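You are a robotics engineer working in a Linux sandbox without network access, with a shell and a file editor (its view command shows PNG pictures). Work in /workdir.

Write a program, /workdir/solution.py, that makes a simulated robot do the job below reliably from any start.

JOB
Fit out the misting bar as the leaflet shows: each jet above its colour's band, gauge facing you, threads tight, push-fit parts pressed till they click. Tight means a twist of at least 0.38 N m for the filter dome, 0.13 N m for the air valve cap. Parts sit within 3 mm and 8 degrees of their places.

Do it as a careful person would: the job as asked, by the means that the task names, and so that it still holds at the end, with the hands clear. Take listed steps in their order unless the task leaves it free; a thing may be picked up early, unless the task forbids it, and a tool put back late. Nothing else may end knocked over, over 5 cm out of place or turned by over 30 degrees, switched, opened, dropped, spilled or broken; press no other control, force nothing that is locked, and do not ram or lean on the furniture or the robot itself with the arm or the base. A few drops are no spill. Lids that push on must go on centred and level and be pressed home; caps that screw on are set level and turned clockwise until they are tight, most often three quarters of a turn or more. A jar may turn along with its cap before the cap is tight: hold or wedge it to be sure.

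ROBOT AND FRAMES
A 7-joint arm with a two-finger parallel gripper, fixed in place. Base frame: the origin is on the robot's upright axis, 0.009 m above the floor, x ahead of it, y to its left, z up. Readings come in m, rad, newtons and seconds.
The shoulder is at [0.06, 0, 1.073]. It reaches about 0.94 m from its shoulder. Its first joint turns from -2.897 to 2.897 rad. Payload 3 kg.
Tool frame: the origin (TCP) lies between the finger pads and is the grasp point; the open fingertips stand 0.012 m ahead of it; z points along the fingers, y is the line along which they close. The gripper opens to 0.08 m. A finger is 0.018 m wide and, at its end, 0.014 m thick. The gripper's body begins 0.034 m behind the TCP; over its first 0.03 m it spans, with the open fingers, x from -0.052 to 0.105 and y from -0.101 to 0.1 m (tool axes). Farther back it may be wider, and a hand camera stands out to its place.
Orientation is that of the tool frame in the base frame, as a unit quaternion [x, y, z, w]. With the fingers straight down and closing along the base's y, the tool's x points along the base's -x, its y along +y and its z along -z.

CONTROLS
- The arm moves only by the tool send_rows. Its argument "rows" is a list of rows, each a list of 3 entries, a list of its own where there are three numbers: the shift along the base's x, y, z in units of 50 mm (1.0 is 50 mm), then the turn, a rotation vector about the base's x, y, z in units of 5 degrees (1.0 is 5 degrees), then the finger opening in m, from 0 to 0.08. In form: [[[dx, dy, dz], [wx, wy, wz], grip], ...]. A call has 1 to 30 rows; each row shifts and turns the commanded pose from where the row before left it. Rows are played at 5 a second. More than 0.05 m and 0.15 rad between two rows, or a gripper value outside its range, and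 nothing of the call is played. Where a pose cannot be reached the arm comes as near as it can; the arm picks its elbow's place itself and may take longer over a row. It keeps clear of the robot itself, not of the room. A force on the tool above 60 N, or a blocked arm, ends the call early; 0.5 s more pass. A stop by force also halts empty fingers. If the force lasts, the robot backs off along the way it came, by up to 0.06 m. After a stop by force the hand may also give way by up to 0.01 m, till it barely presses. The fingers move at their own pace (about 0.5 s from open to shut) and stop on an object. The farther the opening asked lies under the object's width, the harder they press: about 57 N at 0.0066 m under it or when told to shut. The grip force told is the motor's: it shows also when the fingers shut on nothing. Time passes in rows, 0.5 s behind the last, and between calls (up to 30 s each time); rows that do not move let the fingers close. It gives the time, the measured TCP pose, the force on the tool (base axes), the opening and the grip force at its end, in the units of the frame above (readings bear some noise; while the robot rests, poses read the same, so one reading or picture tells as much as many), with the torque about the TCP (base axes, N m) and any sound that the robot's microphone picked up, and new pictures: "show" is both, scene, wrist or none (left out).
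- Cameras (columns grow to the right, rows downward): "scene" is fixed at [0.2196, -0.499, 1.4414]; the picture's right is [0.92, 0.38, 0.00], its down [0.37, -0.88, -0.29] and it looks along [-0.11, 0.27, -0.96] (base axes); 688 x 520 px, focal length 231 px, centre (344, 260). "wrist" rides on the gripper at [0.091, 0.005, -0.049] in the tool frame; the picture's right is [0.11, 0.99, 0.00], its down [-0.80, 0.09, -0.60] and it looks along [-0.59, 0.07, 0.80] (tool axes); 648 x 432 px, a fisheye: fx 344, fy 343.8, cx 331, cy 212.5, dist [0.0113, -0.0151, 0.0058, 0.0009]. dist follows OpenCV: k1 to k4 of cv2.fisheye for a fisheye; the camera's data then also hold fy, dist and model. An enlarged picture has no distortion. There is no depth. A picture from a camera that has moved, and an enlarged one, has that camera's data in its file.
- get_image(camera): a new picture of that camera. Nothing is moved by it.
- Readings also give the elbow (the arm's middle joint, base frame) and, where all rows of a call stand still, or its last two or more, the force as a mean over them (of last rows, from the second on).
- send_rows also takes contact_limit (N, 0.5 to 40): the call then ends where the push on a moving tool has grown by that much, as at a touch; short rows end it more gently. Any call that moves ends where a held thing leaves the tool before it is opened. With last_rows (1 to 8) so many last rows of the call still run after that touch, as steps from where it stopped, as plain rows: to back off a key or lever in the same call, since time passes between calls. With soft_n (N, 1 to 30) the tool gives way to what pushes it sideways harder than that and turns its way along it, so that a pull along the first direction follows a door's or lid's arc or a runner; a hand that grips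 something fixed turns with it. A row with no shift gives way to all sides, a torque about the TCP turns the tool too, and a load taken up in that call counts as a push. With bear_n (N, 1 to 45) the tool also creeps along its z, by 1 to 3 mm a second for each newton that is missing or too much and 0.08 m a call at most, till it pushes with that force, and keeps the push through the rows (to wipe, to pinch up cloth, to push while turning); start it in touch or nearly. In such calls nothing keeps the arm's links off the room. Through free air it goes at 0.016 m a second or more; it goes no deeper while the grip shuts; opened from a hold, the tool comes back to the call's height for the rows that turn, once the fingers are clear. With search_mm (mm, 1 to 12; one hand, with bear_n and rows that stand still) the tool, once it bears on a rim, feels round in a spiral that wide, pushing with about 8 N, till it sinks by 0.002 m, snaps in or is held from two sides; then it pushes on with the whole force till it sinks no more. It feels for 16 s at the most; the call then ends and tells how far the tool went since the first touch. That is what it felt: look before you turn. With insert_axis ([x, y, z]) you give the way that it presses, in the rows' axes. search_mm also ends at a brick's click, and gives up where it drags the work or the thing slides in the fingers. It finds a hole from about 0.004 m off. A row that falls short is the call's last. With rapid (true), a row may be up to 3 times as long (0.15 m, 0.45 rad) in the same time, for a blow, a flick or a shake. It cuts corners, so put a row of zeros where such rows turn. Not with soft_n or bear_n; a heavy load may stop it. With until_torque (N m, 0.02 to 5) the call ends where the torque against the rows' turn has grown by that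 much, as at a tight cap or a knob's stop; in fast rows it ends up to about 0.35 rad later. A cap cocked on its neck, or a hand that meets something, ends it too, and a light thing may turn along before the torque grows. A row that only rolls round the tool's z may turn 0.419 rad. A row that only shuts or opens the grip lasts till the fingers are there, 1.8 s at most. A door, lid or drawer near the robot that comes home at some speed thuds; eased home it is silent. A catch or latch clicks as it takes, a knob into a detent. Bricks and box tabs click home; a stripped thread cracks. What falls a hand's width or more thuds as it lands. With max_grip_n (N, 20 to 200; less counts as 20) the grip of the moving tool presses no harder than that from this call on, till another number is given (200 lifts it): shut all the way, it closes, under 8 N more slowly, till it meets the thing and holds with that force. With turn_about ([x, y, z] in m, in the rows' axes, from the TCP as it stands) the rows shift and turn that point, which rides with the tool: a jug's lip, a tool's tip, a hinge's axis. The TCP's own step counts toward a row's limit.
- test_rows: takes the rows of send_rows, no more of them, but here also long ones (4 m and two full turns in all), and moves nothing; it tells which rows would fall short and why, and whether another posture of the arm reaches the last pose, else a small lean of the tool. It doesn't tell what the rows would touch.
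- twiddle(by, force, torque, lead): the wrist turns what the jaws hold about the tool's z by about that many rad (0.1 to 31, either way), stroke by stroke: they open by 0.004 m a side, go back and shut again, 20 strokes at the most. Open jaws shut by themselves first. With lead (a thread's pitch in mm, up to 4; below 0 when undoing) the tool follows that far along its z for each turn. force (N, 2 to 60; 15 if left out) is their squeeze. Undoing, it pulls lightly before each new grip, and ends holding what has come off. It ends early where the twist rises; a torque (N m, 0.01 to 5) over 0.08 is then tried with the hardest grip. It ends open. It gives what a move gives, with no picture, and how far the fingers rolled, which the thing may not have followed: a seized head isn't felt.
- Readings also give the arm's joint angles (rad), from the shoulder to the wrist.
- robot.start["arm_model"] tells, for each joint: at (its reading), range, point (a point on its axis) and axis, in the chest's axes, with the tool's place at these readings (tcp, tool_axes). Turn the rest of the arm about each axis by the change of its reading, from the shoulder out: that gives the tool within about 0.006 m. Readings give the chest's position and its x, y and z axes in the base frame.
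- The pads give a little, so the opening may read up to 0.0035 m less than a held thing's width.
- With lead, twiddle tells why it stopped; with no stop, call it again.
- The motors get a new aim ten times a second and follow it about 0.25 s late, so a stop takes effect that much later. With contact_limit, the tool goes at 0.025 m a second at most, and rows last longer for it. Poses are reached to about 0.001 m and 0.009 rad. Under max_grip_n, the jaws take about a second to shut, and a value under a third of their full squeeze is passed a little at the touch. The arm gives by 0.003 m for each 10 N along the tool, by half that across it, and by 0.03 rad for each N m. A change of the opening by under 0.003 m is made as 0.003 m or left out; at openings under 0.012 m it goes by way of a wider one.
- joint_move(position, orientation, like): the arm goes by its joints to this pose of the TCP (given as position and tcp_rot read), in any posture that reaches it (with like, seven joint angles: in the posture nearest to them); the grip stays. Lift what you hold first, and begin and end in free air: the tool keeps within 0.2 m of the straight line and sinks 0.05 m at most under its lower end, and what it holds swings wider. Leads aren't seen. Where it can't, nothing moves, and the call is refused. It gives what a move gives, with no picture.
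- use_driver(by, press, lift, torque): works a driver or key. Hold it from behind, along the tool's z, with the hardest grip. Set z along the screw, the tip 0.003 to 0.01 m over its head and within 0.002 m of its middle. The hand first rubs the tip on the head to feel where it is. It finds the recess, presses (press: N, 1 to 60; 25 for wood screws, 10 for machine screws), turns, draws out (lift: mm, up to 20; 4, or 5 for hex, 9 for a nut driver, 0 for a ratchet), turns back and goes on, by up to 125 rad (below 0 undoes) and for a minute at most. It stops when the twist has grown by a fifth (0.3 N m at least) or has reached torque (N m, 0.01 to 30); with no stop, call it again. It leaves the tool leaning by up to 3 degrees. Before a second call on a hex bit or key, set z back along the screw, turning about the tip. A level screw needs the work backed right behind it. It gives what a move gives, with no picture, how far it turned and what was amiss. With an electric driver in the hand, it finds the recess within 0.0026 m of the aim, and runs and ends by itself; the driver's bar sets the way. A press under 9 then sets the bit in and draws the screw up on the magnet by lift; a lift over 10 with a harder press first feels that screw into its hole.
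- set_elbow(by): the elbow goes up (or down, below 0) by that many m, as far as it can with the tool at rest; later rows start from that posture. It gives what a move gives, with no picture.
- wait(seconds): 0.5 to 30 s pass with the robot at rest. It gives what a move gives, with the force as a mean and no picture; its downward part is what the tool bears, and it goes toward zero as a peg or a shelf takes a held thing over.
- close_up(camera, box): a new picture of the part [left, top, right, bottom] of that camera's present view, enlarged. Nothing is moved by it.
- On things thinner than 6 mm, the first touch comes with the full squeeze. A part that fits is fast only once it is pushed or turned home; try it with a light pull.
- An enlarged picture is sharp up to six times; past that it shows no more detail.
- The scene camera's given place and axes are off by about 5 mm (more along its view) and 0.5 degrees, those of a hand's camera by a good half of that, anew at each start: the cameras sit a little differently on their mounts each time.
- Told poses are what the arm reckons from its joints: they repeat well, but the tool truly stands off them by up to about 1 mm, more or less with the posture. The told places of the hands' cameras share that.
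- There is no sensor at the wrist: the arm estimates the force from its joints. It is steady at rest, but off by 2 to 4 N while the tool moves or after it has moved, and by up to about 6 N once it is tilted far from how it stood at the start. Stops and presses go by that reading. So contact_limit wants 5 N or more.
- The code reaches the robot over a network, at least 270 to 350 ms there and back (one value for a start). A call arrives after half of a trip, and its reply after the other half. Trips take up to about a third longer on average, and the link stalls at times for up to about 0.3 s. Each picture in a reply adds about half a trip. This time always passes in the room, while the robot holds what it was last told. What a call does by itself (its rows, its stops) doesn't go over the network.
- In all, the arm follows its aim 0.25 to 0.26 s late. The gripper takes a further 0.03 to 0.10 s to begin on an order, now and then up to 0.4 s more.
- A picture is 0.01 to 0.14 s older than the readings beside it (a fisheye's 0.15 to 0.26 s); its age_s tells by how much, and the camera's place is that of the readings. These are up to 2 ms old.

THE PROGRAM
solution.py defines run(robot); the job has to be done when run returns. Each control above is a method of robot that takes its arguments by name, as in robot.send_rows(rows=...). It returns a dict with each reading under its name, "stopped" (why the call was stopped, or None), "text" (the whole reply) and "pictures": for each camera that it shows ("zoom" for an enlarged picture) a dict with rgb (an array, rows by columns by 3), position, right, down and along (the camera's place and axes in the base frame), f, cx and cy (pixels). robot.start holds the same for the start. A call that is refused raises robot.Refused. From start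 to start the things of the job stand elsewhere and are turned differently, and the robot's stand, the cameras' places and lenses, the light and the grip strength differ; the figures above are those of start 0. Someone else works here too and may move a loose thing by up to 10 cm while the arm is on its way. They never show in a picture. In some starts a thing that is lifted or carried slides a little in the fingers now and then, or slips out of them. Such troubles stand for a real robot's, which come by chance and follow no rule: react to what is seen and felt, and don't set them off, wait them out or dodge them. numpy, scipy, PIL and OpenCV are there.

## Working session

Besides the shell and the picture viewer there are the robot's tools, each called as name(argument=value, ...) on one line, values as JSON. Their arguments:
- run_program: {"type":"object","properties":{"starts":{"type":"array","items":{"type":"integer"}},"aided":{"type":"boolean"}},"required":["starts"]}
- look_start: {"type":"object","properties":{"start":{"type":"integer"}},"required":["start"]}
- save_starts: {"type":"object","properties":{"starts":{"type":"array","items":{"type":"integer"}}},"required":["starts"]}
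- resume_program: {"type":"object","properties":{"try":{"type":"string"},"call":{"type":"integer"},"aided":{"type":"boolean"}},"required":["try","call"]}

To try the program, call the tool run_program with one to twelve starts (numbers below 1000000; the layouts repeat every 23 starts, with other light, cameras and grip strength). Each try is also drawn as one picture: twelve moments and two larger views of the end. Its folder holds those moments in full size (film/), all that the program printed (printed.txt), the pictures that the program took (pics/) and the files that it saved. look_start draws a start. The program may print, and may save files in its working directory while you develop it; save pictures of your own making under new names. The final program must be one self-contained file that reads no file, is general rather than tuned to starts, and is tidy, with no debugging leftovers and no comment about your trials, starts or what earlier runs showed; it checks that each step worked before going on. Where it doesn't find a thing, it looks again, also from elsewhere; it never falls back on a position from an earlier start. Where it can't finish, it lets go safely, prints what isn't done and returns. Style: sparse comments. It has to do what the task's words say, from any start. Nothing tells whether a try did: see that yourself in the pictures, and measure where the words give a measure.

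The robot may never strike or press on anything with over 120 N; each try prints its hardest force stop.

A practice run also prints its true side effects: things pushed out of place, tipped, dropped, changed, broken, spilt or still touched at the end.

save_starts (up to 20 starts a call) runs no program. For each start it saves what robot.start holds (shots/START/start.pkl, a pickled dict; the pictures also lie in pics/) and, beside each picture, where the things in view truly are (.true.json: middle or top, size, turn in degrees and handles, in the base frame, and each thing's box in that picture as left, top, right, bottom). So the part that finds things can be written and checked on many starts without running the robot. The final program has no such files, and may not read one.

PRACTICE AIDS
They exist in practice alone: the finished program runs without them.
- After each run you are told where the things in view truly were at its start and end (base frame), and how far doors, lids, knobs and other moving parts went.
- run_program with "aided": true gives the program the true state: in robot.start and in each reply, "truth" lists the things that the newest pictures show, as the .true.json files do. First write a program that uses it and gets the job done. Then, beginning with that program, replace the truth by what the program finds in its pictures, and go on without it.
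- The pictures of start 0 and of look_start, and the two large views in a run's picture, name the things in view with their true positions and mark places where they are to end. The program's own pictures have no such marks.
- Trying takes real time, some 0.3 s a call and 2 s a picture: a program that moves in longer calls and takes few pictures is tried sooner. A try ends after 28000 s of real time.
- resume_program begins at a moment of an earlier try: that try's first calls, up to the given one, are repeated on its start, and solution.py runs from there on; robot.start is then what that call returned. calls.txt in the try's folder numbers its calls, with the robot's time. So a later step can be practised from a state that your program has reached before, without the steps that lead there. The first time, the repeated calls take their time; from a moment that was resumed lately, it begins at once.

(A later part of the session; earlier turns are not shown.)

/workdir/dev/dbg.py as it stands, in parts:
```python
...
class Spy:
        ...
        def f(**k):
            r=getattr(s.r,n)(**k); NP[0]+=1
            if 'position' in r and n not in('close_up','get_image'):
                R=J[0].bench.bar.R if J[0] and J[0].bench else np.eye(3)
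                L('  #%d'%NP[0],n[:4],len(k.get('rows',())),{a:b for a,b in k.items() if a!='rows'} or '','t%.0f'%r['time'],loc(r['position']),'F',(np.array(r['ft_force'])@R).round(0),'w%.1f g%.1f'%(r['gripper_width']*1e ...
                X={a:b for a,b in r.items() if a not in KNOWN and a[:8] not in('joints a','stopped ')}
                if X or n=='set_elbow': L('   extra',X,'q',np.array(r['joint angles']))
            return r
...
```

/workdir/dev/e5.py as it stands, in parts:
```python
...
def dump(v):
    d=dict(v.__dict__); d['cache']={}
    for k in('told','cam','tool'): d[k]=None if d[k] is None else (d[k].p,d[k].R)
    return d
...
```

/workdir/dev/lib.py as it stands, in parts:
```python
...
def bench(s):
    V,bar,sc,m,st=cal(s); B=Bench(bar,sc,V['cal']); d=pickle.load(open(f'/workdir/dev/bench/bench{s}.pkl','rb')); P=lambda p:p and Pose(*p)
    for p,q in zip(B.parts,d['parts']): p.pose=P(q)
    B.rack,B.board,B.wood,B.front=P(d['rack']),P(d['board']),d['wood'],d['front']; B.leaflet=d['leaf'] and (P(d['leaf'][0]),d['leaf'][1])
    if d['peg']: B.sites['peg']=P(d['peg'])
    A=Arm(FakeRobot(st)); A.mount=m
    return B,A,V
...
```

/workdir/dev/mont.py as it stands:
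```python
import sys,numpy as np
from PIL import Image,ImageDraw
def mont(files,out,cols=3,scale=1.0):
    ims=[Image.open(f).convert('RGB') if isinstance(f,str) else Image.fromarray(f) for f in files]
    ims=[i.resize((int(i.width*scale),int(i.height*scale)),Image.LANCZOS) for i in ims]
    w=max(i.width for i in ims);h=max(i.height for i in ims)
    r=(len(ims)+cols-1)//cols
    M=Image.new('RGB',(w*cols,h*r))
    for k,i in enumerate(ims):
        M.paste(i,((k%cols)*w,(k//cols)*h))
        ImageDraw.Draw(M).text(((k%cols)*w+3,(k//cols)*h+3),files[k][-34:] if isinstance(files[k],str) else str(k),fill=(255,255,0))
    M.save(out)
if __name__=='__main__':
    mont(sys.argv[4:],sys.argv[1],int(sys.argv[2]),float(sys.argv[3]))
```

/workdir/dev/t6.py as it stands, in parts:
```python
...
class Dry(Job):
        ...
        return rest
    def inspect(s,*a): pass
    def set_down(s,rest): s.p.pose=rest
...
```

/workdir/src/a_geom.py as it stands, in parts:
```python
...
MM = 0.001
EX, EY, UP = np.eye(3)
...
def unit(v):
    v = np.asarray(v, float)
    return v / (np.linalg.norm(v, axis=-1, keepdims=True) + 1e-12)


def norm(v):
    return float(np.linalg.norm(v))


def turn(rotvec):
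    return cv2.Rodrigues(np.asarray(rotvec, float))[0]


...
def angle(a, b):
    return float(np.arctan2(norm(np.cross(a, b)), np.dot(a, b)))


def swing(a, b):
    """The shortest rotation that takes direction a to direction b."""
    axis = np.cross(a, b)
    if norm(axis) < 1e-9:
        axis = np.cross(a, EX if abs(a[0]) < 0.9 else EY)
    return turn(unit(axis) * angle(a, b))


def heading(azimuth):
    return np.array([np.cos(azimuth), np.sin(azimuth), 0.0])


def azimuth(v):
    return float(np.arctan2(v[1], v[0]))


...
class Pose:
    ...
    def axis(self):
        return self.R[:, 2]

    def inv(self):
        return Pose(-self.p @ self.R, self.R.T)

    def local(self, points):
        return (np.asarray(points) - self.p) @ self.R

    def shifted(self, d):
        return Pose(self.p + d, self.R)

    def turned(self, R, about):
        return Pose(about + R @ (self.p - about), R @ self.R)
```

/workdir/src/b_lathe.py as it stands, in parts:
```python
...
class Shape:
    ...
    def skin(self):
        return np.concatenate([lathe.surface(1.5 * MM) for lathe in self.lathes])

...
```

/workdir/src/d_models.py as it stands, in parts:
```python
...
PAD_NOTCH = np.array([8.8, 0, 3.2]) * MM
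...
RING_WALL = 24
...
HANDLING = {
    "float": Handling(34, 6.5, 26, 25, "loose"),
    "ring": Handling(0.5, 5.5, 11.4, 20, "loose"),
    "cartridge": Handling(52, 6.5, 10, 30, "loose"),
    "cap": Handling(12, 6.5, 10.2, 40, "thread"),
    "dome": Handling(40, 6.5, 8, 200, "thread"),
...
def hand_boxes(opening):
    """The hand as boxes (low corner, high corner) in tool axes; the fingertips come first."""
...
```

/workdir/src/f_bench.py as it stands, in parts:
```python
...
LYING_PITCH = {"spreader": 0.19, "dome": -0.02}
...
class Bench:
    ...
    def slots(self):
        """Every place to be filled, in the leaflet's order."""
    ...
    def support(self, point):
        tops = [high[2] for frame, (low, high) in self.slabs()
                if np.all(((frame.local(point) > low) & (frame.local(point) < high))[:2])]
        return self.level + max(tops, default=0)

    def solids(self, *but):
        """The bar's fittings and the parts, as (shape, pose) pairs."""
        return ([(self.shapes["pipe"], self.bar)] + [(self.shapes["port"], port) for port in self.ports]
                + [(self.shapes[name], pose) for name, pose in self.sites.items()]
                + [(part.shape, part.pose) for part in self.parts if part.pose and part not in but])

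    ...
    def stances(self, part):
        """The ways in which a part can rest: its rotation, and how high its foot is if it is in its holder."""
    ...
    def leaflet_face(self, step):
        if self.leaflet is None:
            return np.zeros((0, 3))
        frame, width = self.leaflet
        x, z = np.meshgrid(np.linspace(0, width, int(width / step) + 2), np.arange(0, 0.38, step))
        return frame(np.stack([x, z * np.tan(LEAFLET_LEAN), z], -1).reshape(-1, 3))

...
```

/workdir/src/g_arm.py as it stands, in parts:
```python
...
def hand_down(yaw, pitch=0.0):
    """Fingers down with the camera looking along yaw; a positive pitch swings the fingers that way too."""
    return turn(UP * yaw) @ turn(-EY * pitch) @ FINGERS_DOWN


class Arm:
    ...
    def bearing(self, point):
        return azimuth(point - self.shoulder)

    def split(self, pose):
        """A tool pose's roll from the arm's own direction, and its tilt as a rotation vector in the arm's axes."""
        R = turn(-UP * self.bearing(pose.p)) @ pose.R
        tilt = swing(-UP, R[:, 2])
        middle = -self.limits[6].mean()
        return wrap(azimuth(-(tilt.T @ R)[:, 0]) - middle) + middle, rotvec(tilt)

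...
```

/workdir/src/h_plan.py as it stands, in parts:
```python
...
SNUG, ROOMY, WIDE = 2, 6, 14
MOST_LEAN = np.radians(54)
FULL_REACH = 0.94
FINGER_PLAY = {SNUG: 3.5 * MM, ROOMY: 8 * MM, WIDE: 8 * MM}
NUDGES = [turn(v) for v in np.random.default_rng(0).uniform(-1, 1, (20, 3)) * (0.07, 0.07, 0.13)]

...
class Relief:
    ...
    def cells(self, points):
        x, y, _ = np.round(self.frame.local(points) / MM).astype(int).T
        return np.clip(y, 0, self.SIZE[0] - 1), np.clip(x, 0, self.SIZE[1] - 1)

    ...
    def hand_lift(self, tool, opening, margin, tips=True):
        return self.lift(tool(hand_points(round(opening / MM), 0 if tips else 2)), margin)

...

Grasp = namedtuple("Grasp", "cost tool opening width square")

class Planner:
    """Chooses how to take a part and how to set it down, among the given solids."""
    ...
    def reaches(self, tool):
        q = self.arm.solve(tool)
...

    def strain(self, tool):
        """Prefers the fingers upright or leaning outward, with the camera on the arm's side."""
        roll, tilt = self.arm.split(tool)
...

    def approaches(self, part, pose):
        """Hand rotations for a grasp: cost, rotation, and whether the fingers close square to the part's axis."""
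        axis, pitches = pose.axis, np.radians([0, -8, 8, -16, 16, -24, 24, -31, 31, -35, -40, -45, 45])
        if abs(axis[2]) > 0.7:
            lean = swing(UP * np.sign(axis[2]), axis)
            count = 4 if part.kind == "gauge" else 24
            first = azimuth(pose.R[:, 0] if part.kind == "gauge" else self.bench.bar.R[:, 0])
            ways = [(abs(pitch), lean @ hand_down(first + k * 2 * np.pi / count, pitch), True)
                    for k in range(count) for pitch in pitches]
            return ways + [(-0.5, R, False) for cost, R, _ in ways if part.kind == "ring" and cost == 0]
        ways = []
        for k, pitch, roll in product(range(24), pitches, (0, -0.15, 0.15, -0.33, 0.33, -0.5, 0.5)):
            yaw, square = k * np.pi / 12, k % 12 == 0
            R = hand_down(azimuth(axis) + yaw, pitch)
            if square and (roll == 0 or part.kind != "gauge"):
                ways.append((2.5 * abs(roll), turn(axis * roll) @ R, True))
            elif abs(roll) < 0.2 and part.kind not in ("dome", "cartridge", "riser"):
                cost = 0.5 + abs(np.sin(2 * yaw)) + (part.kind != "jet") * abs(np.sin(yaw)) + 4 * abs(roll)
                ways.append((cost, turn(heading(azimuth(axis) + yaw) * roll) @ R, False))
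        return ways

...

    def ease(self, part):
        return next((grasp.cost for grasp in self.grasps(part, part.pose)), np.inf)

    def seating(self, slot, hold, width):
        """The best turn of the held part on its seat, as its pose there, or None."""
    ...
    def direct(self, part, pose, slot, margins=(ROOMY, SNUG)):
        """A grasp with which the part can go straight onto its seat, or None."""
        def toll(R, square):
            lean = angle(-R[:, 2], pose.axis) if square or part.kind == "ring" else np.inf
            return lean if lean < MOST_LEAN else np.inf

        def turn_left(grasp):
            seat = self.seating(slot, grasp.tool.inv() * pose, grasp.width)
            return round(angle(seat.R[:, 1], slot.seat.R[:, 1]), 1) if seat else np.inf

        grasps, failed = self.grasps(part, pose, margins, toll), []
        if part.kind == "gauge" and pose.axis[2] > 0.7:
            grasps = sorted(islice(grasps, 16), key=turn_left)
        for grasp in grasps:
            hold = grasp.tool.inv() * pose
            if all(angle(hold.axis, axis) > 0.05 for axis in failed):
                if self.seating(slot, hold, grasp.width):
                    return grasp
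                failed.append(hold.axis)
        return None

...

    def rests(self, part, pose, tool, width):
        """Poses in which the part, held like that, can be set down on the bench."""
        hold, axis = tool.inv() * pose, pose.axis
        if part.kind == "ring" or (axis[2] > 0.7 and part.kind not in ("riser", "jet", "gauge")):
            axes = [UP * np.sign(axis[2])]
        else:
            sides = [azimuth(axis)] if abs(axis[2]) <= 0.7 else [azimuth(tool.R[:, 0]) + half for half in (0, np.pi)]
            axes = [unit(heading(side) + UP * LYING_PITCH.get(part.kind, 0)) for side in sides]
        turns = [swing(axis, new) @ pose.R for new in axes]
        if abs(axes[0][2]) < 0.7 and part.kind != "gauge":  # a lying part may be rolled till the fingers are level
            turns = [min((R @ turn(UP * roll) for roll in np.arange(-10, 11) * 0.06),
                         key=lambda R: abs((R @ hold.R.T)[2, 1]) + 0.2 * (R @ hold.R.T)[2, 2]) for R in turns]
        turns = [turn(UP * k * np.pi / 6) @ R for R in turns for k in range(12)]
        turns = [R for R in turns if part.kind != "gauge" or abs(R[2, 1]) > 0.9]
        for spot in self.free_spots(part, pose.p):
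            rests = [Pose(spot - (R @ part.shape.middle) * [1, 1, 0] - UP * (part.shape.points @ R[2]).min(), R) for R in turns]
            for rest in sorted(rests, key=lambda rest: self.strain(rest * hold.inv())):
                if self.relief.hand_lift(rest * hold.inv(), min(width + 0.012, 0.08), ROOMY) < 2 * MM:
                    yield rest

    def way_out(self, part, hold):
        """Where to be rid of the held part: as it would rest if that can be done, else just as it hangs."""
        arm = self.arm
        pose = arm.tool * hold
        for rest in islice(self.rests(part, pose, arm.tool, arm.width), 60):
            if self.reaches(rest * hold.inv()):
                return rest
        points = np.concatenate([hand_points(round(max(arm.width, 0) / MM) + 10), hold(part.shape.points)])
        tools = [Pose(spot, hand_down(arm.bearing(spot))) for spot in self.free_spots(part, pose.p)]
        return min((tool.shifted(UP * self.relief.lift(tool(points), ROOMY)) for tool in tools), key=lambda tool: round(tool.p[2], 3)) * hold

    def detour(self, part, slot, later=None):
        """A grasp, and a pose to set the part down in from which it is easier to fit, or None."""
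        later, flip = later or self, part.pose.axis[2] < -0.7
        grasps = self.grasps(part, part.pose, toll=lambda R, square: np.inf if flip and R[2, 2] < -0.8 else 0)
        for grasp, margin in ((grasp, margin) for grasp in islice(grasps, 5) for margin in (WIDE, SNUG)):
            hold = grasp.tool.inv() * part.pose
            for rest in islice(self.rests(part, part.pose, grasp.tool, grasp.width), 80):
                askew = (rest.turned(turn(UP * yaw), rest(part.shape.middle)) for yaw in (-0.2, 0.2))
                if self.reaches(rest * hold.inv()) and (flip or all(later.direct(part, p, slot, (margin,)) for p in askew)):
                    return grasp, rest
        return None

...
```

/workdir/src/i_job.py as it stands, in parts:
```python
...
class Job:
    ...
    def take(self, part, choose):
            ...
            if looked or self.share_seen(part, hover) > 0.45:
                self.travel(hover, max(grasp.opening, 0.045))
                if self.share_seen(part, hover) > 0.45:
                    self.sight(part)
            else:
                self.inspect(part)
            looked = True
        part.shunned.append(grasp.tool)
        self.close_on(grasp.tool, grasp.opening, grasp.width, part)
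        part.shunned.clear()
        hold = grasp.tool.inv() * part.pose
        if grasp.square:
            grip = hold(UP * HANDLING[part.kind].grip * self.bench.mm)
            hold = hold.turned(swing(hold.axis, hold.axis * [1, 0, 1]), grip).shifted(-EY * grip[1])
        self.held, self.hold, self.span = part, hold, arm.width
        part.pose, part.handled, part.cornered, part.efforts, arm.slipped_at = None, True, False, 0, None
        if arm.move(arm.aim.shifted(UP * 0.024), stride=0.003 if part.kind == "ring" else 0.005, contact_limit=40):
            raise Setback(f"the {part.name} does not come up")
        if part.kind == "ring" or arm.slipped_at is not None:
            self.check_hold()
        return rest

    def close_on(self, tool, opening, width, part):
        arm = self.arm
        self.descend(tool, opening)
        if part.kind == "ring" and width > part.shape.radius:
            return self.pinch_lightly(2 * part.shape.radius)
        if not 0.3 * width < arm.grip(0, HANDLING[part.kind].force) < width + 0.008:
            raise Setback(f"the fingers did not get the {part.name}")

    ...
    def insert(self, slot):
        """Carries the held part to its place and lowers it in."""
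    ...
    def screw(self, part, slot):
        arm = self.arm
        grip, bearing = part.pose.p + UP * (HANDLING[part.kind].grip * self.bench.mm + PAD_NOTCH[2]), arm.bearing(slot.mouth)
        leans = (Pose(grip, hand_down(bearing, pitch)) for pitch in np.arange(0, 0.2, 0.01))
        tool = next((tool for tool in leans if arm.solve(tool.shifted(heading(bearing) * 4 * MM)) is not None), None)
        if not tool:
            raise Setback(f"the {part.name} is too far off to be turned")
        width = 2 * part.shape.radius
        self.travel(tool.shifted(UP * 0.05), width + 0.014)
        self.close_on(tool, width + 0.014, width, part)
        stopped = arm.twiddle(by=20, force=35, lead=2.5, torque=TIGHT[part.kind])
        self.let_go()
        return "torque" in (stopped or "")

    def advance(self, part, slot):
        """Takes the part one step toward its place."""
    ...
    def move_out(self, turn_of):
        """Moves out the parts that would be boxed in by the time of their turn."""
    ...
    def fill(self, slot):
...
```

```bash
cd /workdir/dev && cat > t11.py <<'E'
from lib import *
im=np.full((520,1400,3),255,np.uint8); im2=np.full((700,1400,3),255,np.uint8)
C=dict(float=(0,200,200),ring=(0,0,255),cartridge=(0,140,255),cap=(120,0,200),dome=(0,0,0),gauge=(255,0,255),riser=(150,150,150),spreader=(255,100,0),jet=(0,160,0))
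from collections import Counter
st=Counter(); rs=[]
for s in range(23):
    B,A,V=bench(s); f=lambda p:(int(B.bar.local(p)[0]*1e3+650),int(100-B.bar.local(p)[1]*1e3)); g=lambda p:(int(p[0]*700+600),int(690-p[1]*700))
    for p in B.parts:
        if p.pose:
            m=p.pose(p.shape.middle); up=p.pose.axis[2]; cv2.circle(im,f(m),4,C[p.kind],-1 if abs(up)>.7 else 1); cv2.circle(im2,g(m),3,C[p.kind],-1)
            st[p.kind,'up' if up>.7 else 'down' if up<-.7 else 'lying','plate' if B.support(m)>B.level else '']+=1; rs.append((round(norm((m-A.shoulder)[:2]),3),s,p.kind))
    cv2.line(im2,g(B.bar([-.2,0,0])),g(B.bar([.31,0,0])),(0,0,0))
cv2.rectangle(im,(650-205,100-44),(650+314,144),(0,0,0))
cv2.imwrite('/tmp/a.png',im); print(sorted(st.items())); print(sorted(rs)[-12:])
E
python t11.py
```

```text
[(('cap', 'up', ''), 22), (('cap', 'up', 'plate'), 1), (('cartridge', 'up', ''), 23), (('dome', 'lying', ''), 23), (('float', 'up', ''), 23), (('gauge', 'lying', ''), 21), (('gauge', 'up', ''), 2), (('jet', 'lying', ''), 83), (('jet', 'lying', 'plate'), 8), (('jet', 'up', 'plate'), 1), (('ring', 'up', 'plate'), 23), (('riser', 'up', 'plate'), 92), (('spreader', 'up', ''), 88), (('spreader', 'up', 'plate'), 4)]
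[(0.834, 3, 'jet'), (0.836, 13, 'spreader'), (0.84, 18, 'cap'), (0.844, 10, 'dome'), (0.847, 0, 'jet'), (0.856, 2, 'spreader'), (0.86, 22, 'dome'), (0.861, 21, 'dome'), (0.864, 4, 'float'), (0.866, 4, 'jet'), (0.868, 17, 'gauge'), (0.878, 8, 'jet')]
```

View /tmp/a.png

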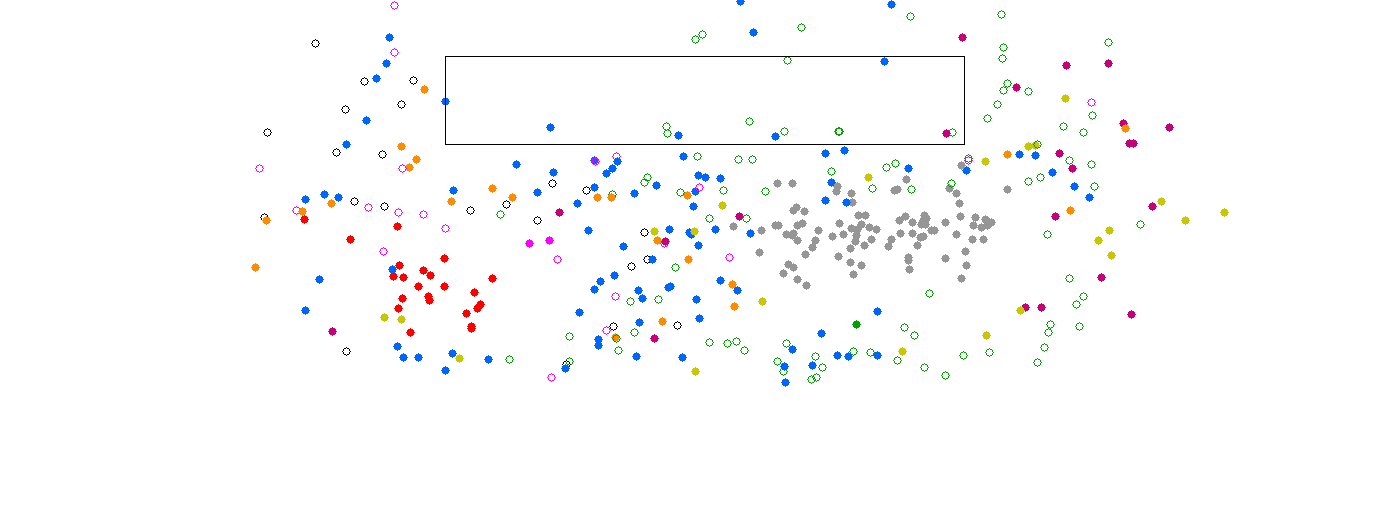

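```bash
cd /workdir/dev && cat > mc.py <<'E'
from t6 import *
import os
def state(B): return [(p.pose.p,p.pose.R,p.fitted) for p in B.parts]
if not os.path.exists('pool.pkl'):
    pool={}
    for s in range(23):
        B,A,V=bench(s)
        for p in B.parts: pool.setdefault(p.kind,[]).append(B.bar.local(p.pose(p.shape.middle))*[1,1,0])
    pickle.dump(pool,open('pool.pkl','wb'))
POOL=pickle.load(open('pool.pkl','rb'))
def place(B,A,part,m,R):
    sh=part.shape; m=np.array([*m[:2],B.support(m)])
    po=Pose(m-(R@sh.middle)*[1,1,0]-UP*(sh.points@R[2]).min(),R); pts=po(sh.points[::3])
    if norm((m-A.shoulder)[:2])>0.875 or B.bar.local(m)[1]<B.front+0.015 or m[2]>B.level+.012: return None
    if any(B.support(q+d)>max(q[2],m[2])+1e-4 or (B.support(q)<m[2] and q[2]<m[2]+.002) for q in pts[::4] for d in (0,.004*unit((q-m)*[1,1,0]))): return None
    from scipy.spatial import cKDTree
    T=cKDTree(pts)
    for s,p in B.solids(part):
        if norm(p(s.middle)-m)<s.reach+sh.reach+.05 and T.query(p(s.skin[::3]))[0].min()<(.004 if s is B.shapes['pipe'] else .008): return None
    lf=B.leaflet_face(.01)
    if len(lf) and cKDTree(pts[:,:2]).query(lf[:,:2])[0].min()<.012: return None
    return po
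def layout(k):
    rng=np.random.default_rng(k); B,A,V=bench(k%23); loose=[p for p in B.parts if p.kind not in('riser','ring')]
    for p in loose: p.pose=None
    for p in loose:
        while not p.pose:
            R=turn(UP*rng.uniform(0,7))@(B.stances(p)[-1][0] if p.kind in('jet','dome','gauge') else np.eye(3))
            if p.kind=='gauge' and rng.random()<.5: R=R@turn(UP*np.pi)
            p.pose=place(B,A,p,B.bar(POOL[p.kind][rng.integers(len(POOL[p.kind]))]+rng.uniform(-.02,.02,3)*[1,1,0]),R)
    return B,A
def one(k):
    B,A=layout(k); t=time.time(); J=Dry(A,B)
    for slot in J.slots: J.cur=slot; J.fill(slot)
    print(k,'%.0fs'%(time.time()-t),' '.join(o for o in dict.fromkeys(J.out) if o[:4] in('NONE','DRAG','PUSH')),flush=True)
if __name__=='__main__':
    from multiprocessing import Pool
    cv2.setNumThreads(0); a=sys.argv[1:]
    Pool(2).map(one,range(*map(int,a[0].split(':'))) if ':' in a[0] else map(int,a),1)
E
(OMP_NUM_THREADS=1 OPENBLAS_NUM_THREADS=1 timeout 3000 python mc.py 0:69 > /tmp/mc0.txt 2>&1 &) ; sleep 570; cat /tmp/mc0.txt | sed 's/  */ /g' | awk 'NF>2'; wc -l /tmp/mc0.txt
```

```text
13 35s DRAG@0spreader[ -7. -11. 0.]
23 17s DRAG@0blue jet[-30. 34. 0.]
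30 299s DRAG@0orange jet[-11. -7. 0.]
48 /tmp/mc0.txt
```

```bash
cd /workdir/dev && cat > mc2.py <<'E'
from mc import *
DROP=os.environ.get('DROP')
def snap(B): return [dict(p.__dict__) for p in B.parts]
def back(B,S):
    for p,d in zip(B.parts,S): p.__dict__.update(d)
def dump(B,k,i,f): pickle.dump((k,i,state(B)),open(f,'wb'))
def load(f):
    k,i,S=pickle.load(open(f,'rb')); B,A,V=bench(k%23)
    for p,(a,R,ft) in zip(B.parts,S): p.pose,p.fitted=Pose(a,R),ft
    part=B.parts[i]; slots=B.slots(); return B,A,part,slots[sum(p.fitted for p in B.parts)]
def solve(J,part,slot):
    J.out=[]; J.cur=slot
    for _ in range(8):
        if not part.fitted: J.advance(part,slot)
    return part.fitted and not any('NONE' in o for o in J.out)
def one(k):
    B,A,V=bench(k%23); t=time.time(); J=Dry(A,B); rng=np.random.default_rng(k); bad=[]; n=0
    for si,slot in enumerate(J.slots):
        J.cur=slot; J.move_out(slot); S=snap(B); J.fill(slot); E=snap(B)
        i=next(i for i,(a,b) in enumerate(zip(S,E)) if a['fitted']!=b['fitted']); part=B.parts[i]
        if DROP or part.kind not in('riser','ring'):
            back(B,S); m=part.pose(part.shape.middle); R0=part.pose.R; po=None
            for _ in range(200):
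                R=R0
                if DROP:
                    W=[R for R,f in B.stances(part) if f is None]; ly=[R for R in W if abs(R[2,2])<.7]; ot=[R for R in W if abs(R[2,2])>.99 and part.kind!='gauge']
                    W=ot if ot and (not ly or rng.random()<dict(cap=.8,spreader=.5).get(part.kind,.2)) else ly; R=W[rng.integers(len(W))]
                po=place(B,A,part,m+heading(rng.uniform(0,7))*rng.uniform(0.0 if DROP else .04,.1),turn(UP*rng.uniform(0,7))@R)
                if po: break
            if po:
                part.pose=po; n+=1; f='cases/%s%d_%d.pkl'%('d' if DROP else 'm',k,si); dump(B,k,i,f)
                if solve(J,part,slot): os.remove(f)
                else: bad.append('%d:%s%s t%.0f'%(si,part.kind,(B.bar.local(po(part.shape.middle))*1e3).round().astype(int),np.degrees(angle(po.axis,UP))))
            back(B,E)
    print(k,n,'%.0fs'%(time.time()-t),' '.join(bad),flush=True)
if __name__=='__main__':
    from multiprocessing import Pool
    cv2.setNumThreads(0); a=sys.argv[1:]; os.makedirs('cases',exist_ok=True)
    Pool(2).map(one,range(*map(int,a[0].split(':'))),1)
E
sleep 200; cat /tmp/mc0.txt | sed 's/  */ /g' | awk 'NF>2'; wc -l /tmp/mc0.txt
```

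```text
13 35s DRAG@0spreader[ -7. -11. 0.]
23 17s DRAG@0blue jet[-30. 34. 0.]
30 299s DRAG@0orange jet[-11. -7. 0.]
54 /tmp/mc0.txt
```

```bash
cd /workdir/dev && export OMP_NUM_THREADS=1 OPENBLAS_NUM_THREADS=1; (python mc2.py 0:23 > /tmp/mc1.txt 2>&1; DROP=1 python mc2.py 0:23 > /tmp/mc2.txt 2>&1); for f in /tmp/mc1.txt /tmp/mc2.txt; do sed 's/  */ /g' $f | awk 'NF>3'; awk '{s+=$2} END{print s}' $f; done
```

```text
Still running in the background as job /tmp/bash_jobs.1000/1327cf5e0ab4 (pid 11315).
```

```bash
cd /workdir/dev; for f in /tmp/mc0.txt; do sed 's/  */ /g' $f | awk 'NF>2'; wc -l $f; done; for f in /tmp/mc1.txt /tmp/mc2.txt; do sed 's/  */ /g' $f | awk 'NF>3'; awk '{s+=$2} END{print NR, s}' $f; done; ps aux | grep "python mc" | head
```

```text
13 35s DRAG@0spreader[ -7. -11. 0.]
23 17s DRAG@0blue jet[-30. 34. 0.]
30 299s DRAG@0orange jet[-11. -7. 0.]
57 329s NONE:orange jet[275. 90. 8.]
Traceback (most recent call last):
 File "/workdir/dev/mc.py", line 34, in one
 for slot in J.slots: J.cur=slot; J.fill(slot)
 File "<string>", line 1984, in fill
 File "/workdir/dev/t6.py", line 17, in attempt
 File "<string>", line 1984, in <lambda>
 File "<string>", line 1581, in tour
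 File "<string>", line 1530, in look_at
 File "<string>", line 1510, in travel
 File "<string>", line 1133, in go
 File "<string>", line 1116, in move
AttributeError: 'FakeRobot' object has no attribute 'send_rows'
The above exception was the direct cause of the following exception:
Traceback (most recent call last):
 File "/workdir/dev/mc.py", line 39, in <module>
 Pool(2).map(one,range(*map(int,a[0].split(':'))) if ':' in a[0] else map(int,a),1)
AttributeError: 'FakeRobot' object has no attribute 'send_rows'
103 /tmp/mc0.txt
1 13 91s 11:jet[255 36 16] t88
2 13 136s 13:jet[137 -35 16] t90
3 13 108s 10:jet[278 90 9] t88
19 13 30s 10:jet[-48 -34 16] t91
23 299
0 18 37s 3:cap[462 -71 13] t180 7:riser[255 -71 8] t90
1 18 59s 8:riser[241 -89 8] t90 10:jet[-15 -37 16] t90
3 18 57s 8:riser[261 -76 8] t90
2 18 90s 3:cap[ 25 -153 12] t180 8:riser[310 -56 8] t90 9:riser[ 402 -108 8] t90
5 18 57s 3:cap[496 -5 13] t180 4:dome[-164 -270 28] t91 6:riser[ 81 -115 9] t90 7:riser[164 -37 17] t90 17:spreader[-326 -106 10] t180
4 18 87s 7:riser[ 205 -132 7] t90 17:spreader[-309 -92 8] t180
6 18 31s 8:riser[ 244 -103 7] t90
8 18 55s 3:cap[ 468 -169 13] t180 6:riser[ 153 -111 8] t90 7:riser[245 -90 8] t90 8:riser[331 -67 8] t90 15:spreader[-309 -16 10] t180
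7 17 97s 3:cap[ 362 -173 12] t180 8:riser[247 -38 16] t90 15:spreader[ 80 -266 9] t180 17:spreader[-284 -221 9] t180
9 18 29s 3:cap[ 94 -104 13] t180 7:riser[210 -73 8] t90 8:riser[261 -68 8] t90
11 18 37s 7:riser[191 -77 8] t90 8:riser[ 287 -106 8] t90 14:spreader[ -75 -145 9] t180
10 18 39s 16:spreader[ 113 -202 8] t180
12 18 31s 6:riser[ 221 -110 8] t90 7:riser[224 -91 8] t90 8:riser[287 -91 8] t90
13 18 51s 4:dome[-225 -79 32] t180 8:riser[265 -65 8] t90 17:spreader[-279 45 9] t180
14 17 38s 6:riser[219 -32 15] t90 8:riser[299 -51 8] t90 16:spreader[119 -69 8] t180 17:spreader[-319 -148 8] t180
16 18 55s 3:cap[527 -30 13] t180 7:riser[171 -76 9] t90 8:riser[359 -83 9] t90 14:spreader[ -15 -178 10] t180 16:spreader[174 35 18] t180
15 17 86s 4:dome[-332 -44 32] t180 6:riser[172 -72 8] t90 16:spreader[371 -65 9] t180
17 303
agent    11664  0.0  0.0   4320  2640 ?        S    04:03   0:00 grep python mc
```

```bash
cd /workdir && cat src/b_lathe.py | sed -n 1,99p; ls dev/cases | wc -l; tail -6 /tmp/mc2.txt | sed 's/  */ /g'
```

```text
class Lathe:
    """A turned solid. The profile is (radius, height) in mm, counter-clockwise round the material;
    creases are the corners that also show where they are not on the outline."""

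    def __init__(self, profile, creases=(), place=None, scale=1.0):
        self.v = np.array(profile, float) * MM * scale
        self.creases = list(creases)
        place = place or Pose()
        self.place = Pose(place.p * scale, place.R)
        self.d = np.roll(self.v, -1, 0) - self.v
        self.n = unit(np.stack([self.d[:, 1], -self.d[:, 0]], 1))

    def crossings(self, P, D):
        """Distances along the rays P + t D at which they pass the surface (nan where they don't)."""
        (r0, h0), (dr, dh) = self.v.T, self.d.T
        flat = np.abs(dh) < 1e-6
        k = dr / np.where(flat, 1, dh)
        pz, dz = P[:, 2:], D[:, 2:]
        pp, pd, dd = [(a[:, :2] * b[:, :2]).sum(1, keepdims=True) for a, b in ((P, P), (P, D), (D, D))]
        rp = r0 + k * (pz - h0)
        a, b, c = dd - (k * dz) ** 2, pd - rp * k * dz, pp - rp ** 2
        with np.errstate(all="ignore"):
            root = np.sqrt(b * b - a * c)
            hits = []
            for t in ((-b + root) / a, (-b - root) / a):
                u = (pz + t * dz - h0) / dh
                hits.append(np.where(~flat & (u >= 0) & (u <= 1), t, np.nan))
            t = (h0 - pz) / dz
            u = (np.sqrt(pp + 2 * t * pd + t * t * dd) - r0) / dr
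            hits.append(np.where(flat & (u >= 0) & (u <= 1), t, np.nan))
        return np.concatenate(hits, 1)

    def edges(self, eye, step):
        """Points, tangents and outward normals of the edges that may show from eye."""
        er, phi = np.hypot(eye[0], eye[1]), azimuth(eye)
        rows = []
        for i, ((r, h), d, n) in enumerate(zip(self.v, self.d, self.n)):
            before = self.n[i - 1]
            if r > 0:
                t = np.linspace(-np.pi, np.pi, max(12, int(2 * np.pi * r / step)), endpoint=False)
                a, b = [m[0] * (er * np.cos(t) - r) + m[1] * (eye[2] - h) > 0 for m in (before, n)]
                convex = before[0] * n[1] - before[1] * n[0] > 0
                t = t[((a != b) & convex) | (a & b & (i in self.creases))]
                rows.append(np.column_stack([t, np.tile([r, h, 0, 0, 1, *unit(before + n), i], (len(t), 1))]))
            if abs(n[0]) > 1e-3 and max(r, r + d[0]) > 0:
                cos = (r - n[1] * (eye[2] - h) / n[0]) / max(er, 1e-6)
                count = int(np.hypot(*d) / step + 0.5)
                if abs(cos) < 1 and count:
                    u = (np.arange(count) + 0.5) / count
                    for t in (np.arccos(cos), -np.arccos(cos)):
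                        rows.append(np.column_stack([np.full(count, t), r + u * d[0], h + u * d[1],
                                                     np.tile([*unit(d), 0, *n], (count, 1)), i + u]))
        t, r, h, tr, th, around, nr, nh, where = np.concatenate(rows).T
        c, s = np.cos(t + phi), np.sin(t + phi)
        return (np.stack([r * c, r * s, h], 1), np.stack([tr * c - around * s, tr * s + around * c, th], 1),
                np.stack([nr * c, nr * s, nh], 1), where)

    def surface(self, step):
        points = []
        for v, d in zip(self.v, self.d):
            for u in np.arange(0, 1, step / max(np.hypot(*d), step)):
                r, h = v + u * d
                t = np.linspace(0, 2 * np.pi, int(2 * np.pi * r / step) + 1, endpoint=False)
                points.append(np.stack([r * np.cos(t), r * np.sin(t), np.full(len(t), h)], 1))
        return self.place(np.concatenate(points))


class Shape:
    """One or more turned solids in one frame; z is the way up once fitted."""

    def __init__(self, *lathes):
        self.lathes = lathes
        self.points = np.concatenate([lathe.surface(3 * MM) for lathe in lathes])
        low, self.height = self.points[:, 2].min(), self.points[:, 2].max()
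        self.middle = UP * (low + self.height) / 2
        self.radius = np.hypot(*self.points[:, :2].T).max()
        self.reach = np.linalg.norm(self.points - self.middle, axis=1).max()

    @cached_property
    def skin(self):
        return np.concatenate([lathe.surface(1.5 * MM) for lathe in self.lathes])

    def crossings(self, P, eye):
        D = unit(eye - P)
        return np.concatenate([l.crossings(l.place.local(P), D @ l.place.R) for l in self.lathes], 1)

    def edges(self, eye, step):
        """Visible edge points, their tangents and normals, and which of them lie on the outline."""
        found = []
        for k, lathe in enumerate(self.lathes):
            P, T, N, where = lathe.edges(lathe.place.local(eye), step)
            found.append((lathe.place(P), T @ lathe.place.R.T, N @ lathe.place.R.T, where + 100 * k))
        P, T, N, where = [np.concatenate(x) for x in zip(*found)]
        t = self.crossings(P + N * 0.05 * MM, eye)
        seen = ~(t > 0).any(1)
        self.where = where[seen]
        return P[seen], T[seen], N[seen], ~(t[seen] < 0).any(1)


66
13 18 51s 4:dome[-225 -79 32] t180 8:riser[265 -65 8] t90 17:spreader[-279 45 9] t180
14 17 38s 6:riser[219 -32 15] t90 8:riser[299 -51 8] t90 16:spreader[119 -69 8] t180 17:spreader[-319 -148 8] t180
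16 18 55s 3:cap[527 -30 13] t180 7:riser[171 -76 9] t90 8:riser[359 -83 9] t90 14:spreader[ -15 -178 10] t180 16:spreader[174 35 18] t180
15 17 86s 4:dome[-332 -44 32] t180 6:riser[172 -72 8] t90 16:spreader[371 -65 9] t180
18 18 40s 3:cap[413 50 12] t180 8:riser[147 -68 7] t90
17 18 61s 3:cap[393 -52 13] t180 6:riser[164 -73 8] t90 14:spreader[ -76 -145 9] t180 17:spreader[-358 -116 9] t180
```

```bash
cd /workdir && python - <<'E'
import sys
sys.path.insert(0,'/workdir/dev'); from ed import sub
sub('h_plan.py',
('Grasp = namedtuple("Grasp", "cost tool opening width square")',
'''# A way to grip: the hand's rotation, the height on the part in mm, and whether the part can be fitted from that hold.
Way = namedtuple("Way", "cost R height proper")
Grasp = namedtuple("Grasp", "cost tool hold opening width force")'''),
(('    def approaches(','    def ease('),'''    def ways(self, part, pose):
        axis, pitches = pose.axis, np.radians([0, -8, 8, -16, 16, -24, 24, -31, 31, -35, -40, -45, 45])
        length = part.shape.height / self.bench.mm
        height = 0.3 * length if axis[2] < -0.7 else HANDLING[part.kind].grip
        if abs(axis[2]) > 0.7:
            lean = swing(UP * np.sign(axis[2]), axis)
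            count = 4 if part.kind == "gauge" else 24
            first = azimuth(pose.R[:, 0] if part.kind == "gauge" else self.bench.bar.R[:, 0])
            ways = [Way(abs(pitch), lean @ hand_down(first + k * 2 * np.pi / count, pitch), height, True)
                    for k in range(count) for pitch in pitches]
            return ways + [way._replace(cost=-0.5, proper=False) for way in ways if part.kind == "ring" and way.cost == 0]
        makeshift = {"dome": [], "cartridge": [0.5], "riser": [0.5, 0.3, 0.7, 0.9]}.get(part.kind, [height / length])
        ways = []
        for k, pitch, roll in product(range(24), pitches, (0, -0.15, 0.15, -0.33, 0.33, -0.5, 0.5)):
            yaw, square = k * np.pi / 12, k % 12 == 0
            R = turn((axis if square else heading(azimuth(axis) + yaw)) * roll) @ hand_down(azimuth(axis) + yaw, pitch)
            if square and (roll == 0 or part.kind != "gauge"):
                ways.append(Way(2.5 * abs(roll), R, height, True))
                ways += [Way(0.5 + 2.5 * abs(roll), R, share * length, False) for share in makeshift if part.kind in RODS]
            elif abs(roll) < 0.2:
                cost = 0.5 + abs(np.sin(2 * yaw)) + (part.kind != "jet") * abs(np.sin(yaw)) + 4 * abs(roll)
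                ways += [Way(cost + 0.2 * i, R, share * length, False) for i, share in enumerate(makeshift)]
        return ways

    def grasp(self, part, pose, way, margins):
        """The grasp made that way, shifted a little if that makes room for it, or None."""
        handling, mm, (cost, R, height, proper) = HANDLING[part.kind], self.bench.mm, way
        by_faces = part.kind == "gauge" and abs(R[:, 1] @ pose.R[:, 1]) > 0.7
        by_wall = part.kind == "ring" and not proper
        grip = pose(UP * (height + 8 * by_faces) * mm)
        if self.relief.hand_lift(Pose(grip, R), 2 * part.shape.radius, margins[-1]) > 0.03:
            return None
        stretches = (6.5 * MM, 0) if norm(grip - self.arm.shoulder) > FULL_REACH - 0.02 else (0,)
        shifts = [EY * RING_WALL * mm, -EY * RING_WALL * mm] if by_wall else [0 * EX, 5.5 * MM * EX, -5.5 * MM * EX]
        for margin, stretch, shift in product(margins, stretches, shifts):
            tool = Pose(grip - heading(self.arm.bearing(grip)) * stretch - R @ (shift + UP * PAD_NOTCH[2]), R)
            x, y, z = tool.local(pose(part.shape.points)).T
            y = y[(np.abs(x) < 0.011) & (z < 0.011) & (np.abs(y) < (0.012 if by_wall else 1))]
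            width = np.ptp(y)
            if not proper:
                tool = tool.shifted(R[:, 1] * (y.min() + width / 2))
            opening = min(width + 2 * FINGER_PLAY[margin], 0.08)
            lift = max(self.relief.hand_lift(tool, w, margin) for w in (opening, width + 0.01 * (part.kind == "ring")))
            lift = max(lift + (-0.8 if by_wall else 1.2) * MM, 0)
            tool = tool.shifted(UP * lift)
            hold, pinched = tool.inv() * pose, tool.local(grip)
            x, y, z = pinched - UP * PAD_NOTCH[2]
            points = hold(part.shape.points)
            in_palm = any(((points > low - 2 * MM) & (points < high + 2 * MM)).all(1).any() for low, high in hand_boxes(0)[6:11])
            if abs(x) < 6 * MM and z < (9 if by_wall else handling.leeway) * MM and width < 0.072 and not in_palm:
                failures = sum(norm(old.p - tool.p) < 0.01 and norm(old.R - R) < 0.3 for old in part.shunned)
                cost += 30 * lift + 100 * abs(shift[0]) + 300 * max(z - 5.5 * MM, 0) * (not proper and not by_wall)
                if proper or part.kind in RODS:  # the jaws square and centre it as they shut
                    hold = hold.turned(swing(hold.axis, hold.axis * [1, 0, 1]), pinched).shifted(-EY * y)
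                    width = min(width, 2 * part.shape.radius)
                force = 25 if part.kind in RODS and not proper else handling.force
                return Grasp(cost + (margin == SNUG) + failures, tool, hold, opening, width, force)
        return None

    def grasps(self, part, pose, margins=(ROOMY, SNUG), toll=lambda way: 0):
        """The grasps that the arm can make, the best first; toll adds to their cost."""
        middle = pose(part.shape.middle)
        ways = [way._replace(cost=cost) for way in self.ways(part, pose) if (cost := way.cost + toll(way)) < np.inf]
        if part.cornered and pose is part.pose:
            ways += [way._replace(cost=way.cost + 0.5, R=nudge @ way.R) for way in ways for nudge in NUDGES]
        queue = [(way.cost + self.strain(Pose(middle, way.R)), i, way) for i, way in enumerate(ways)]
        heapify(queue)
        while queue:
            cost, i, choice = heappop(queue)
            if isinstance(choice, Grasp):
                if self.reaches(choice.tool):
                    yield choice
            elif grasp := self.grasp(part, pose, choice._replace(cost=cost), margins):
                heappush(queue, (grasp.cost, i, grasp))

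'''),
('''        def toll(R, square):
            lean = angle(-R[:, 2], pose.axis) if square or part.kind == "ring" else np.inf''','''        def toll(way):
            lean = angle(-way.R[:, 2], pose.axis) if way.proper or part.kind == "ring" else np.inf'''),
('seat = self.seating(slot, grasp.tool.inv() * pose, grasp.width)','seat = self.seating(slot, grasp.hold, grasp.width)'),
('''            hold = grasp.tool.inv() * pose
            if all(angle(hold.axis, axis) > 0.05 for axis in failed):
                if self.seating(slot, hold, grasp.width):
                    return grasp
                failed.append(hold.axis)''','''            if all(angle(grasp.hold.axis, axis) > 0.05 for axis in failed):
                if self.seating(slot, grasp.hold, grasp.width):
                    return grasp
                failed.append(grasp.hold.axis)'''),
('''    def rests(self, part, pose, tool, width):
        """Poses in which the part, held like that, can be set down on the bench."""
        hold, axis = tool.inv() * pose, pose.axis
''','''    def rests(self, part, tool, hold, width):
        """Poses in which the part, held like that, can be let go on the bench. One that is upside down is tipped over."""
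        pose = tool * hold
        axis = pose.axis
        pitch, fall = (-0.2 * (part.kind != "cap"), 0.028) if axis[2] < -0.7 else (LYING_PITCH.get(part.kind, 0), 0)
'''),
('axes = [unit(heading(side) + UP * LYING_PITCH.get(part.kind, 0)) for side in sides]','axes = [unit(heading(side) + UP * pitch) for side in sides]'),
('''                if self.relief.hand_lift(rest * hold.inv(), min(width + 0.012, 0.08), ROOMY) < 2 * MM:
                    yield rest
''','''                lift = self.relief.hand_lift(rest * hold.inv(), min(width + 0.012, 0.08), ROOMY) - 2 * MM
                if lift < fall:
                    yield rest.shifted(UP * max(lift, 0))
'''),
('self.rests(part, pose, arm.tool, arm.width)','self.rests(part, arm.tool, hold, arm.width)'),
('toll=lambda R, square: np.inf if flip and R[2, 2] < -0.8 else 0)','toll=lambda way: np.inf if flip and way.R[2, 2] < -0.8 else 0)'),
('''            hold = grasp.tool.inv() * part.pose
            for rest in islice(self.rests(part, part.pose, grasp.tool, grasp.width), 80):''','''            for rest in islice(self.rests(part, grasp.tool, grasp.hold, grasp.width), 80):'''),
('if self.reaches(rest * hold.inv()) and (flip or','if self.reaches(rest * grasp.hold.inv()) and (flip or'),
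('FULL_REACH = 0.94\n','FULL_REACH = 0.94\nRODS = ("riser", "cartridge")\n'),
)
sub('i_job.py',
(('''        self.close_on(grasp.tool, grasp.opening, grasp.width, part)''','''        part.pose, part.handled'''),
'''        self.close_on(part, grasp.tool, grasp.opening, grasp.width, grasp.force)
        part.shunned.clear()
        self.held, self.hold, self.span = part, grasp.hold, arm.width
'''),
('def close_on(self, tool, opening, width, part):','def close_on(self, part, tool, opening, width, force):'),
('arm.grip(0, HANDLING[part.kind].force) <','arm.grip(0, force) <'),
('self.close_on(tool, width + 0.014, width, part)','self.close_on(part, tool, width + 0.014, width, HANDLING[part.kind].force)'),
)
E
cd dev; cat > mc3.py <<'E'
from mc2 import *
def one(f):
    B,A,part,slot=load(f); J=Dry(A,B); po=part.pose; t=time.time(); ok=solve(J,part,slot)
    return ok,'%s %s%s t%.0f %.0fs %s'%(f[6:-4],part.kind,(B.bar.local(po(part.shape.middle))*1e3).round().astype(int),np.degrees(angle(po.axis,UP)),time.time()-t,'' if ok else 'FAIL')+' '.join(o[:14] for o in J.out if 'NONE' not in o)
if __name__=='__main__':
    from multiprocessing import Pool
    cv2.setNumThreads(0); r=Pool(2).map(one,['cases/%s.pkl'%a for a in sys.argv[1:]] or sorted(glob.glob('cases/*.pkl')),1)
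    print(sum(ok for ok,_ in r),'of',len(r)); print('\n'.join(' '.join(s.split()) for ok,s in r if not ok or sys.argv[1:]))
E
sed -i 's/    def inspect(s,\*a): pass/    def inspect(s,*a): pass\n    def tour(s,*a): raise Setback("")/' t6.py
export OMP_NUM_THREADS=1 OPENBLAS_NUM_THREADS=1; pkill -f mc2.py; time python mc3.py
```

```text
multiprocessing.pool.RemoteTraceback: 
"""
Traceback (most recent call last):
  File "/workdir/dev/mc3.py", line 3, in one
    B,A,part,slot=load(f); J=Dry(A,B); po=part.pose; t=time.time(); ok=solve(J,part,slot)
                                                                       ~~~~~^^^^^^^^^^^^^
  File "/workdir/dev/mc2.py", line 14, in solve
    if not part.fitted: J.advance(part,slot)
                        ~~~~~~~~~^^^^^^^^^^^
  File "/workdir/dev/t6.py", line 25, in advance
    try: rest=s.take(part,lambda P:P.next_move(part,slot))
              ~~~~~~^^^^^^^^^^^^^^^^^^^^^^^^^^^^^^^^^^^^^^
  File "/workdir/dev/t6.py", line 8, in take
    if g.cost>2.2 or (rest and (g.cost>1 or s.cur.name!=part.name)): s.out.append('%s%s:%s%.1f%s'%('' if s.cur.name==part.name else '@%d'%s.slots.index(s.cur),part.kind[:3],'D' if rest else '',g.cost,'' if g.square else 'x'))
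                                                                                                                                                                                                              ^^^^^^^^
AttributeError: 'Grasp' object has no attribute 'square'
"""

The above exception was the direct cause of the following exception:

Traceback (most recent call last):
  File "/workdir/dev/mc3.py", line 7, in <module>
    cv2.setNumThreads(0); r=Pool(2).map(one,['cases/%s.pkl'%a for a in sys.argv[1:]] or sorted(glob.glob('cases/*.pkl')),1)
                            ~~~~~~~~~~~^^^^^^^^^^^^^^^^^^^^^^^^^^^^^^^^^^^^^^^^^^^^^^^^^^^^^^^^^^^^^^^^^^^^^^^^^^^^^^^^^^^^
AttributeError: 'Grasp' object has no attribute 'square'

real	2m38.554s
user	5m9.552s
sys	0m1.394s
```

```bash
cd /workdir/dev; sed -i "s/'' if g.square else 'x'/''/" t6.py; export OMP_NUM_THREADS=1 OPENBLAS_NUM_THREADS=1; time python mc3.py 2>&1 | tail -40
```

```text
multiprocessing.pool.RemoteTraceback: 
"""
Traceback (most recent call last):
  File "/workdir/dev/mc3.py", line 3, in one
    B,A,part,slot=load(f); J=Dry(A,B); po=part.pose; t=time.time(); ok=solve(J,part,slot)
                                                                       ~~~~~^^^^^^^^^^^^^
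  File "/workdir/dev/mc2.py", line 14, in solve
    if not part.fitted: J.advance(part,slot)
                        ~~~~~~~~~^^^^^^^^^^^
  File "/workdir/dev/t6.py", line 23, in advance
    try: return s.make_room(part)
                ~~~~~~~~~~~^^^^^^
  File "<string>", line 1728, in make_room
  File "/workdir/dev/t6.py", line 15, in drag
    if plan: s.out.append('DRAG@%d%s%s'%(s.slots.index(s.cur),part.name,(plan[1]@s.bench.bar.R*1e3).round())); part.pose=part.pose.shifted(plan[1])
                                         ~~~~~~~~~~~~~^^^^^^^
ValueError: <lib.Slot object at 0x7f8dcdb023d0> is not in list
"""

The above exception was the direct cause of the following exception:

Traceback (most recent call last):
  File "/workdir/dev/mc3.py", line 7, in <module>
    cv2.setNumThreads(0); r=Pool(2).map(one,['cases/%s.pkl'%a for a in sys.argv[1:]] or sorted(glob.glob('cases/*.pkl')),1)
                            ~~~~~~~~~~~^^^^^^^^^^^^^^^^^^^^^^^^^^^^^^^^^^^^^^^^^^^^^^^^^^^^^^^^^^^^^^^^^^^^^^^^^^^^^^^^^^^^
ValueError: <lib.Slot object at 0x7f8dcdb023d0> is not in list
real	2m56.463s
user	5m44.570s
sys	0m1.584s
```

```bash
cd /workdir/dev; sed -i 's/J=Dry(A,B); po=part.pose;/J=Dry(A,B); slot=J.slots[sum(p.fitted for p in B.parts)]; po=part.pose;/' mc3.py; export OMP_NUM_THREADS=1 OPENBLAS_NUM_THREADS=1; time python mc3.py 2>&1 | tail -30
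```

```text
47 of 66
d0_7 riser[255 -71 8] t90 9s FAIL
d14_16 spreader[119 -69 8] t180 2s FAILspr:D1.5
d14_6 riser[219 -32 15] t90 7s FAIL
d14_8 riser[299 -51 8] t90 75s FAILDRAG@8riser[13
d16_16 spreader[174 35 18] t180 0s FAIL
d18_3 cap[413 50 12] t180 2s FAIL
d19_3 cap[438 -92 12] t180 1s FAIL
d1_10 jet[-15 -37 16] t90 10s FAIL
d20_7 riser[220 -37 15] t90 38s FAIL
d5_4 dome[-164 -270 28] t91 6s FAIL
d7_8 riser[247 -38 16] t90 37s FAIL
d8_6 riser[ 153 -111 8] t90 19s FAIL
d9_3 cap[ 94 -104 13] t180 1s FAIL
d9_7 riser[210 -73 8] t90 78s FAILDRAG@7riser[-4
d9_8 riser[261 -68 8] t90 10s FAIL
m19_10 jet[-48 -34 16] t91 11s FAIL@10spr:D0.0 @10spr:D0.0 @10spr:D0.0 @10spr:D0.0 @10spr:D0.0 @10spr:D0.0 @10spr:D0.0 @10spr:D0.0
m1_11 jet[255 36 16] t88 18s FAILDRAG@11orange
m2_13 jet[137 -35 16] t90 7s FAIL
m3_10 jet[278 90 9] t88 16s FAILDRAG@10blue je
real	4m20.286s
user	8m17.735s
sys	0m1.896s
```

```bash
cd /workdir && python - <<'E'
import sys
sys.path.insert(0,'/workdir/dev'); from ed import sub
sub('h_plan.py',
('''        pitch, fall = (-0.2 * (part.kind != "cap"), 0.028) if axis[2] < -0.7 else (LYING_PITCH.get(part.kind, 0), 0)
        if part.kind == "ring" or (axis[2] > 0.7 and part.kind not in ("riser", "jet", "gauge")):''',
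'''        flip = axis[2] < -0.7 and tool.axis[2] > -0.8
        pitch, fall = (-0.2 * (part.kind != "cap"), 0.028) if flip else (LYING_PITCH.get(part.kind, 0), 0)
        if part.kind == "ring" or (abs(axis[2]) > 0.7 and not flip and part.kind not in ("riser", "jet", "gauge")):'''),
('toll=lambda way: np.inf if flip and way.R[2, 2] < -0.8 else 0)','toll=lambda way: 4 * (flip and way.R[2, 2] <= -0.8))'))
E
cd dev; cat > t10.py <<'E'
from mc2 import *
ims=[]
for c in sys.argv[1:]:
    B,A,part,slot=load('cases/%s.pkl'%c); P=Planner(A,B,B.solids(part)); H=P.relief.maps[SNUG]
    im=cv2.applyColorMap(np.uint8(np.clip(np.sqrt(H/0.14),0,1)*255),cv2.COLORMAP_VIRIDIS)
    im[P.relief.cells(part.pose(part.shape.skin))]=(0,0,255); m=part.pose(part.shape.middle)
    y,x=P.relief.cells(m[None]); y,x=int(y[0]),int(x[0])
    yy,xx=P.relief.cells(np.array([part.pose.p,m-heading(A.bearing(m))*.12])); cv2.circle(im,(int(xx[0]),int(yy[0])),2,(255,255,255),-1); cv2.circle(im,(int(xx[1]),int(yy[1])),4,(255,255,255),1)
    ng=sum(P.grasp(part,part.pose,w,(SNUG,)) is not None for w in P.ways(part,part.pose))
    im=im[y-130:y+130,x-150:x+150][::-1].copy(); cv2.putText(im,'%s r%.2f grasps %d'%(c,norm((m-A.shoulder)[:2]),ng),(3,12),0,.45,(255,255,255)); ims.append(im)
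ims+=[0*im]*(-len(ims)%4)
cv2.imwrite('/tmp/a.png',np.vstack([np.hstack(ims[i:i+4]) for i in range(0,len(ims),4)]))
E
python t10.py d0_7 d14_6 d14_8 d7_8 d8_6 d9_7 d5_4 d1_10 m19_10 m1_11 m2_13 m3_10
```

```text
(no output)
```

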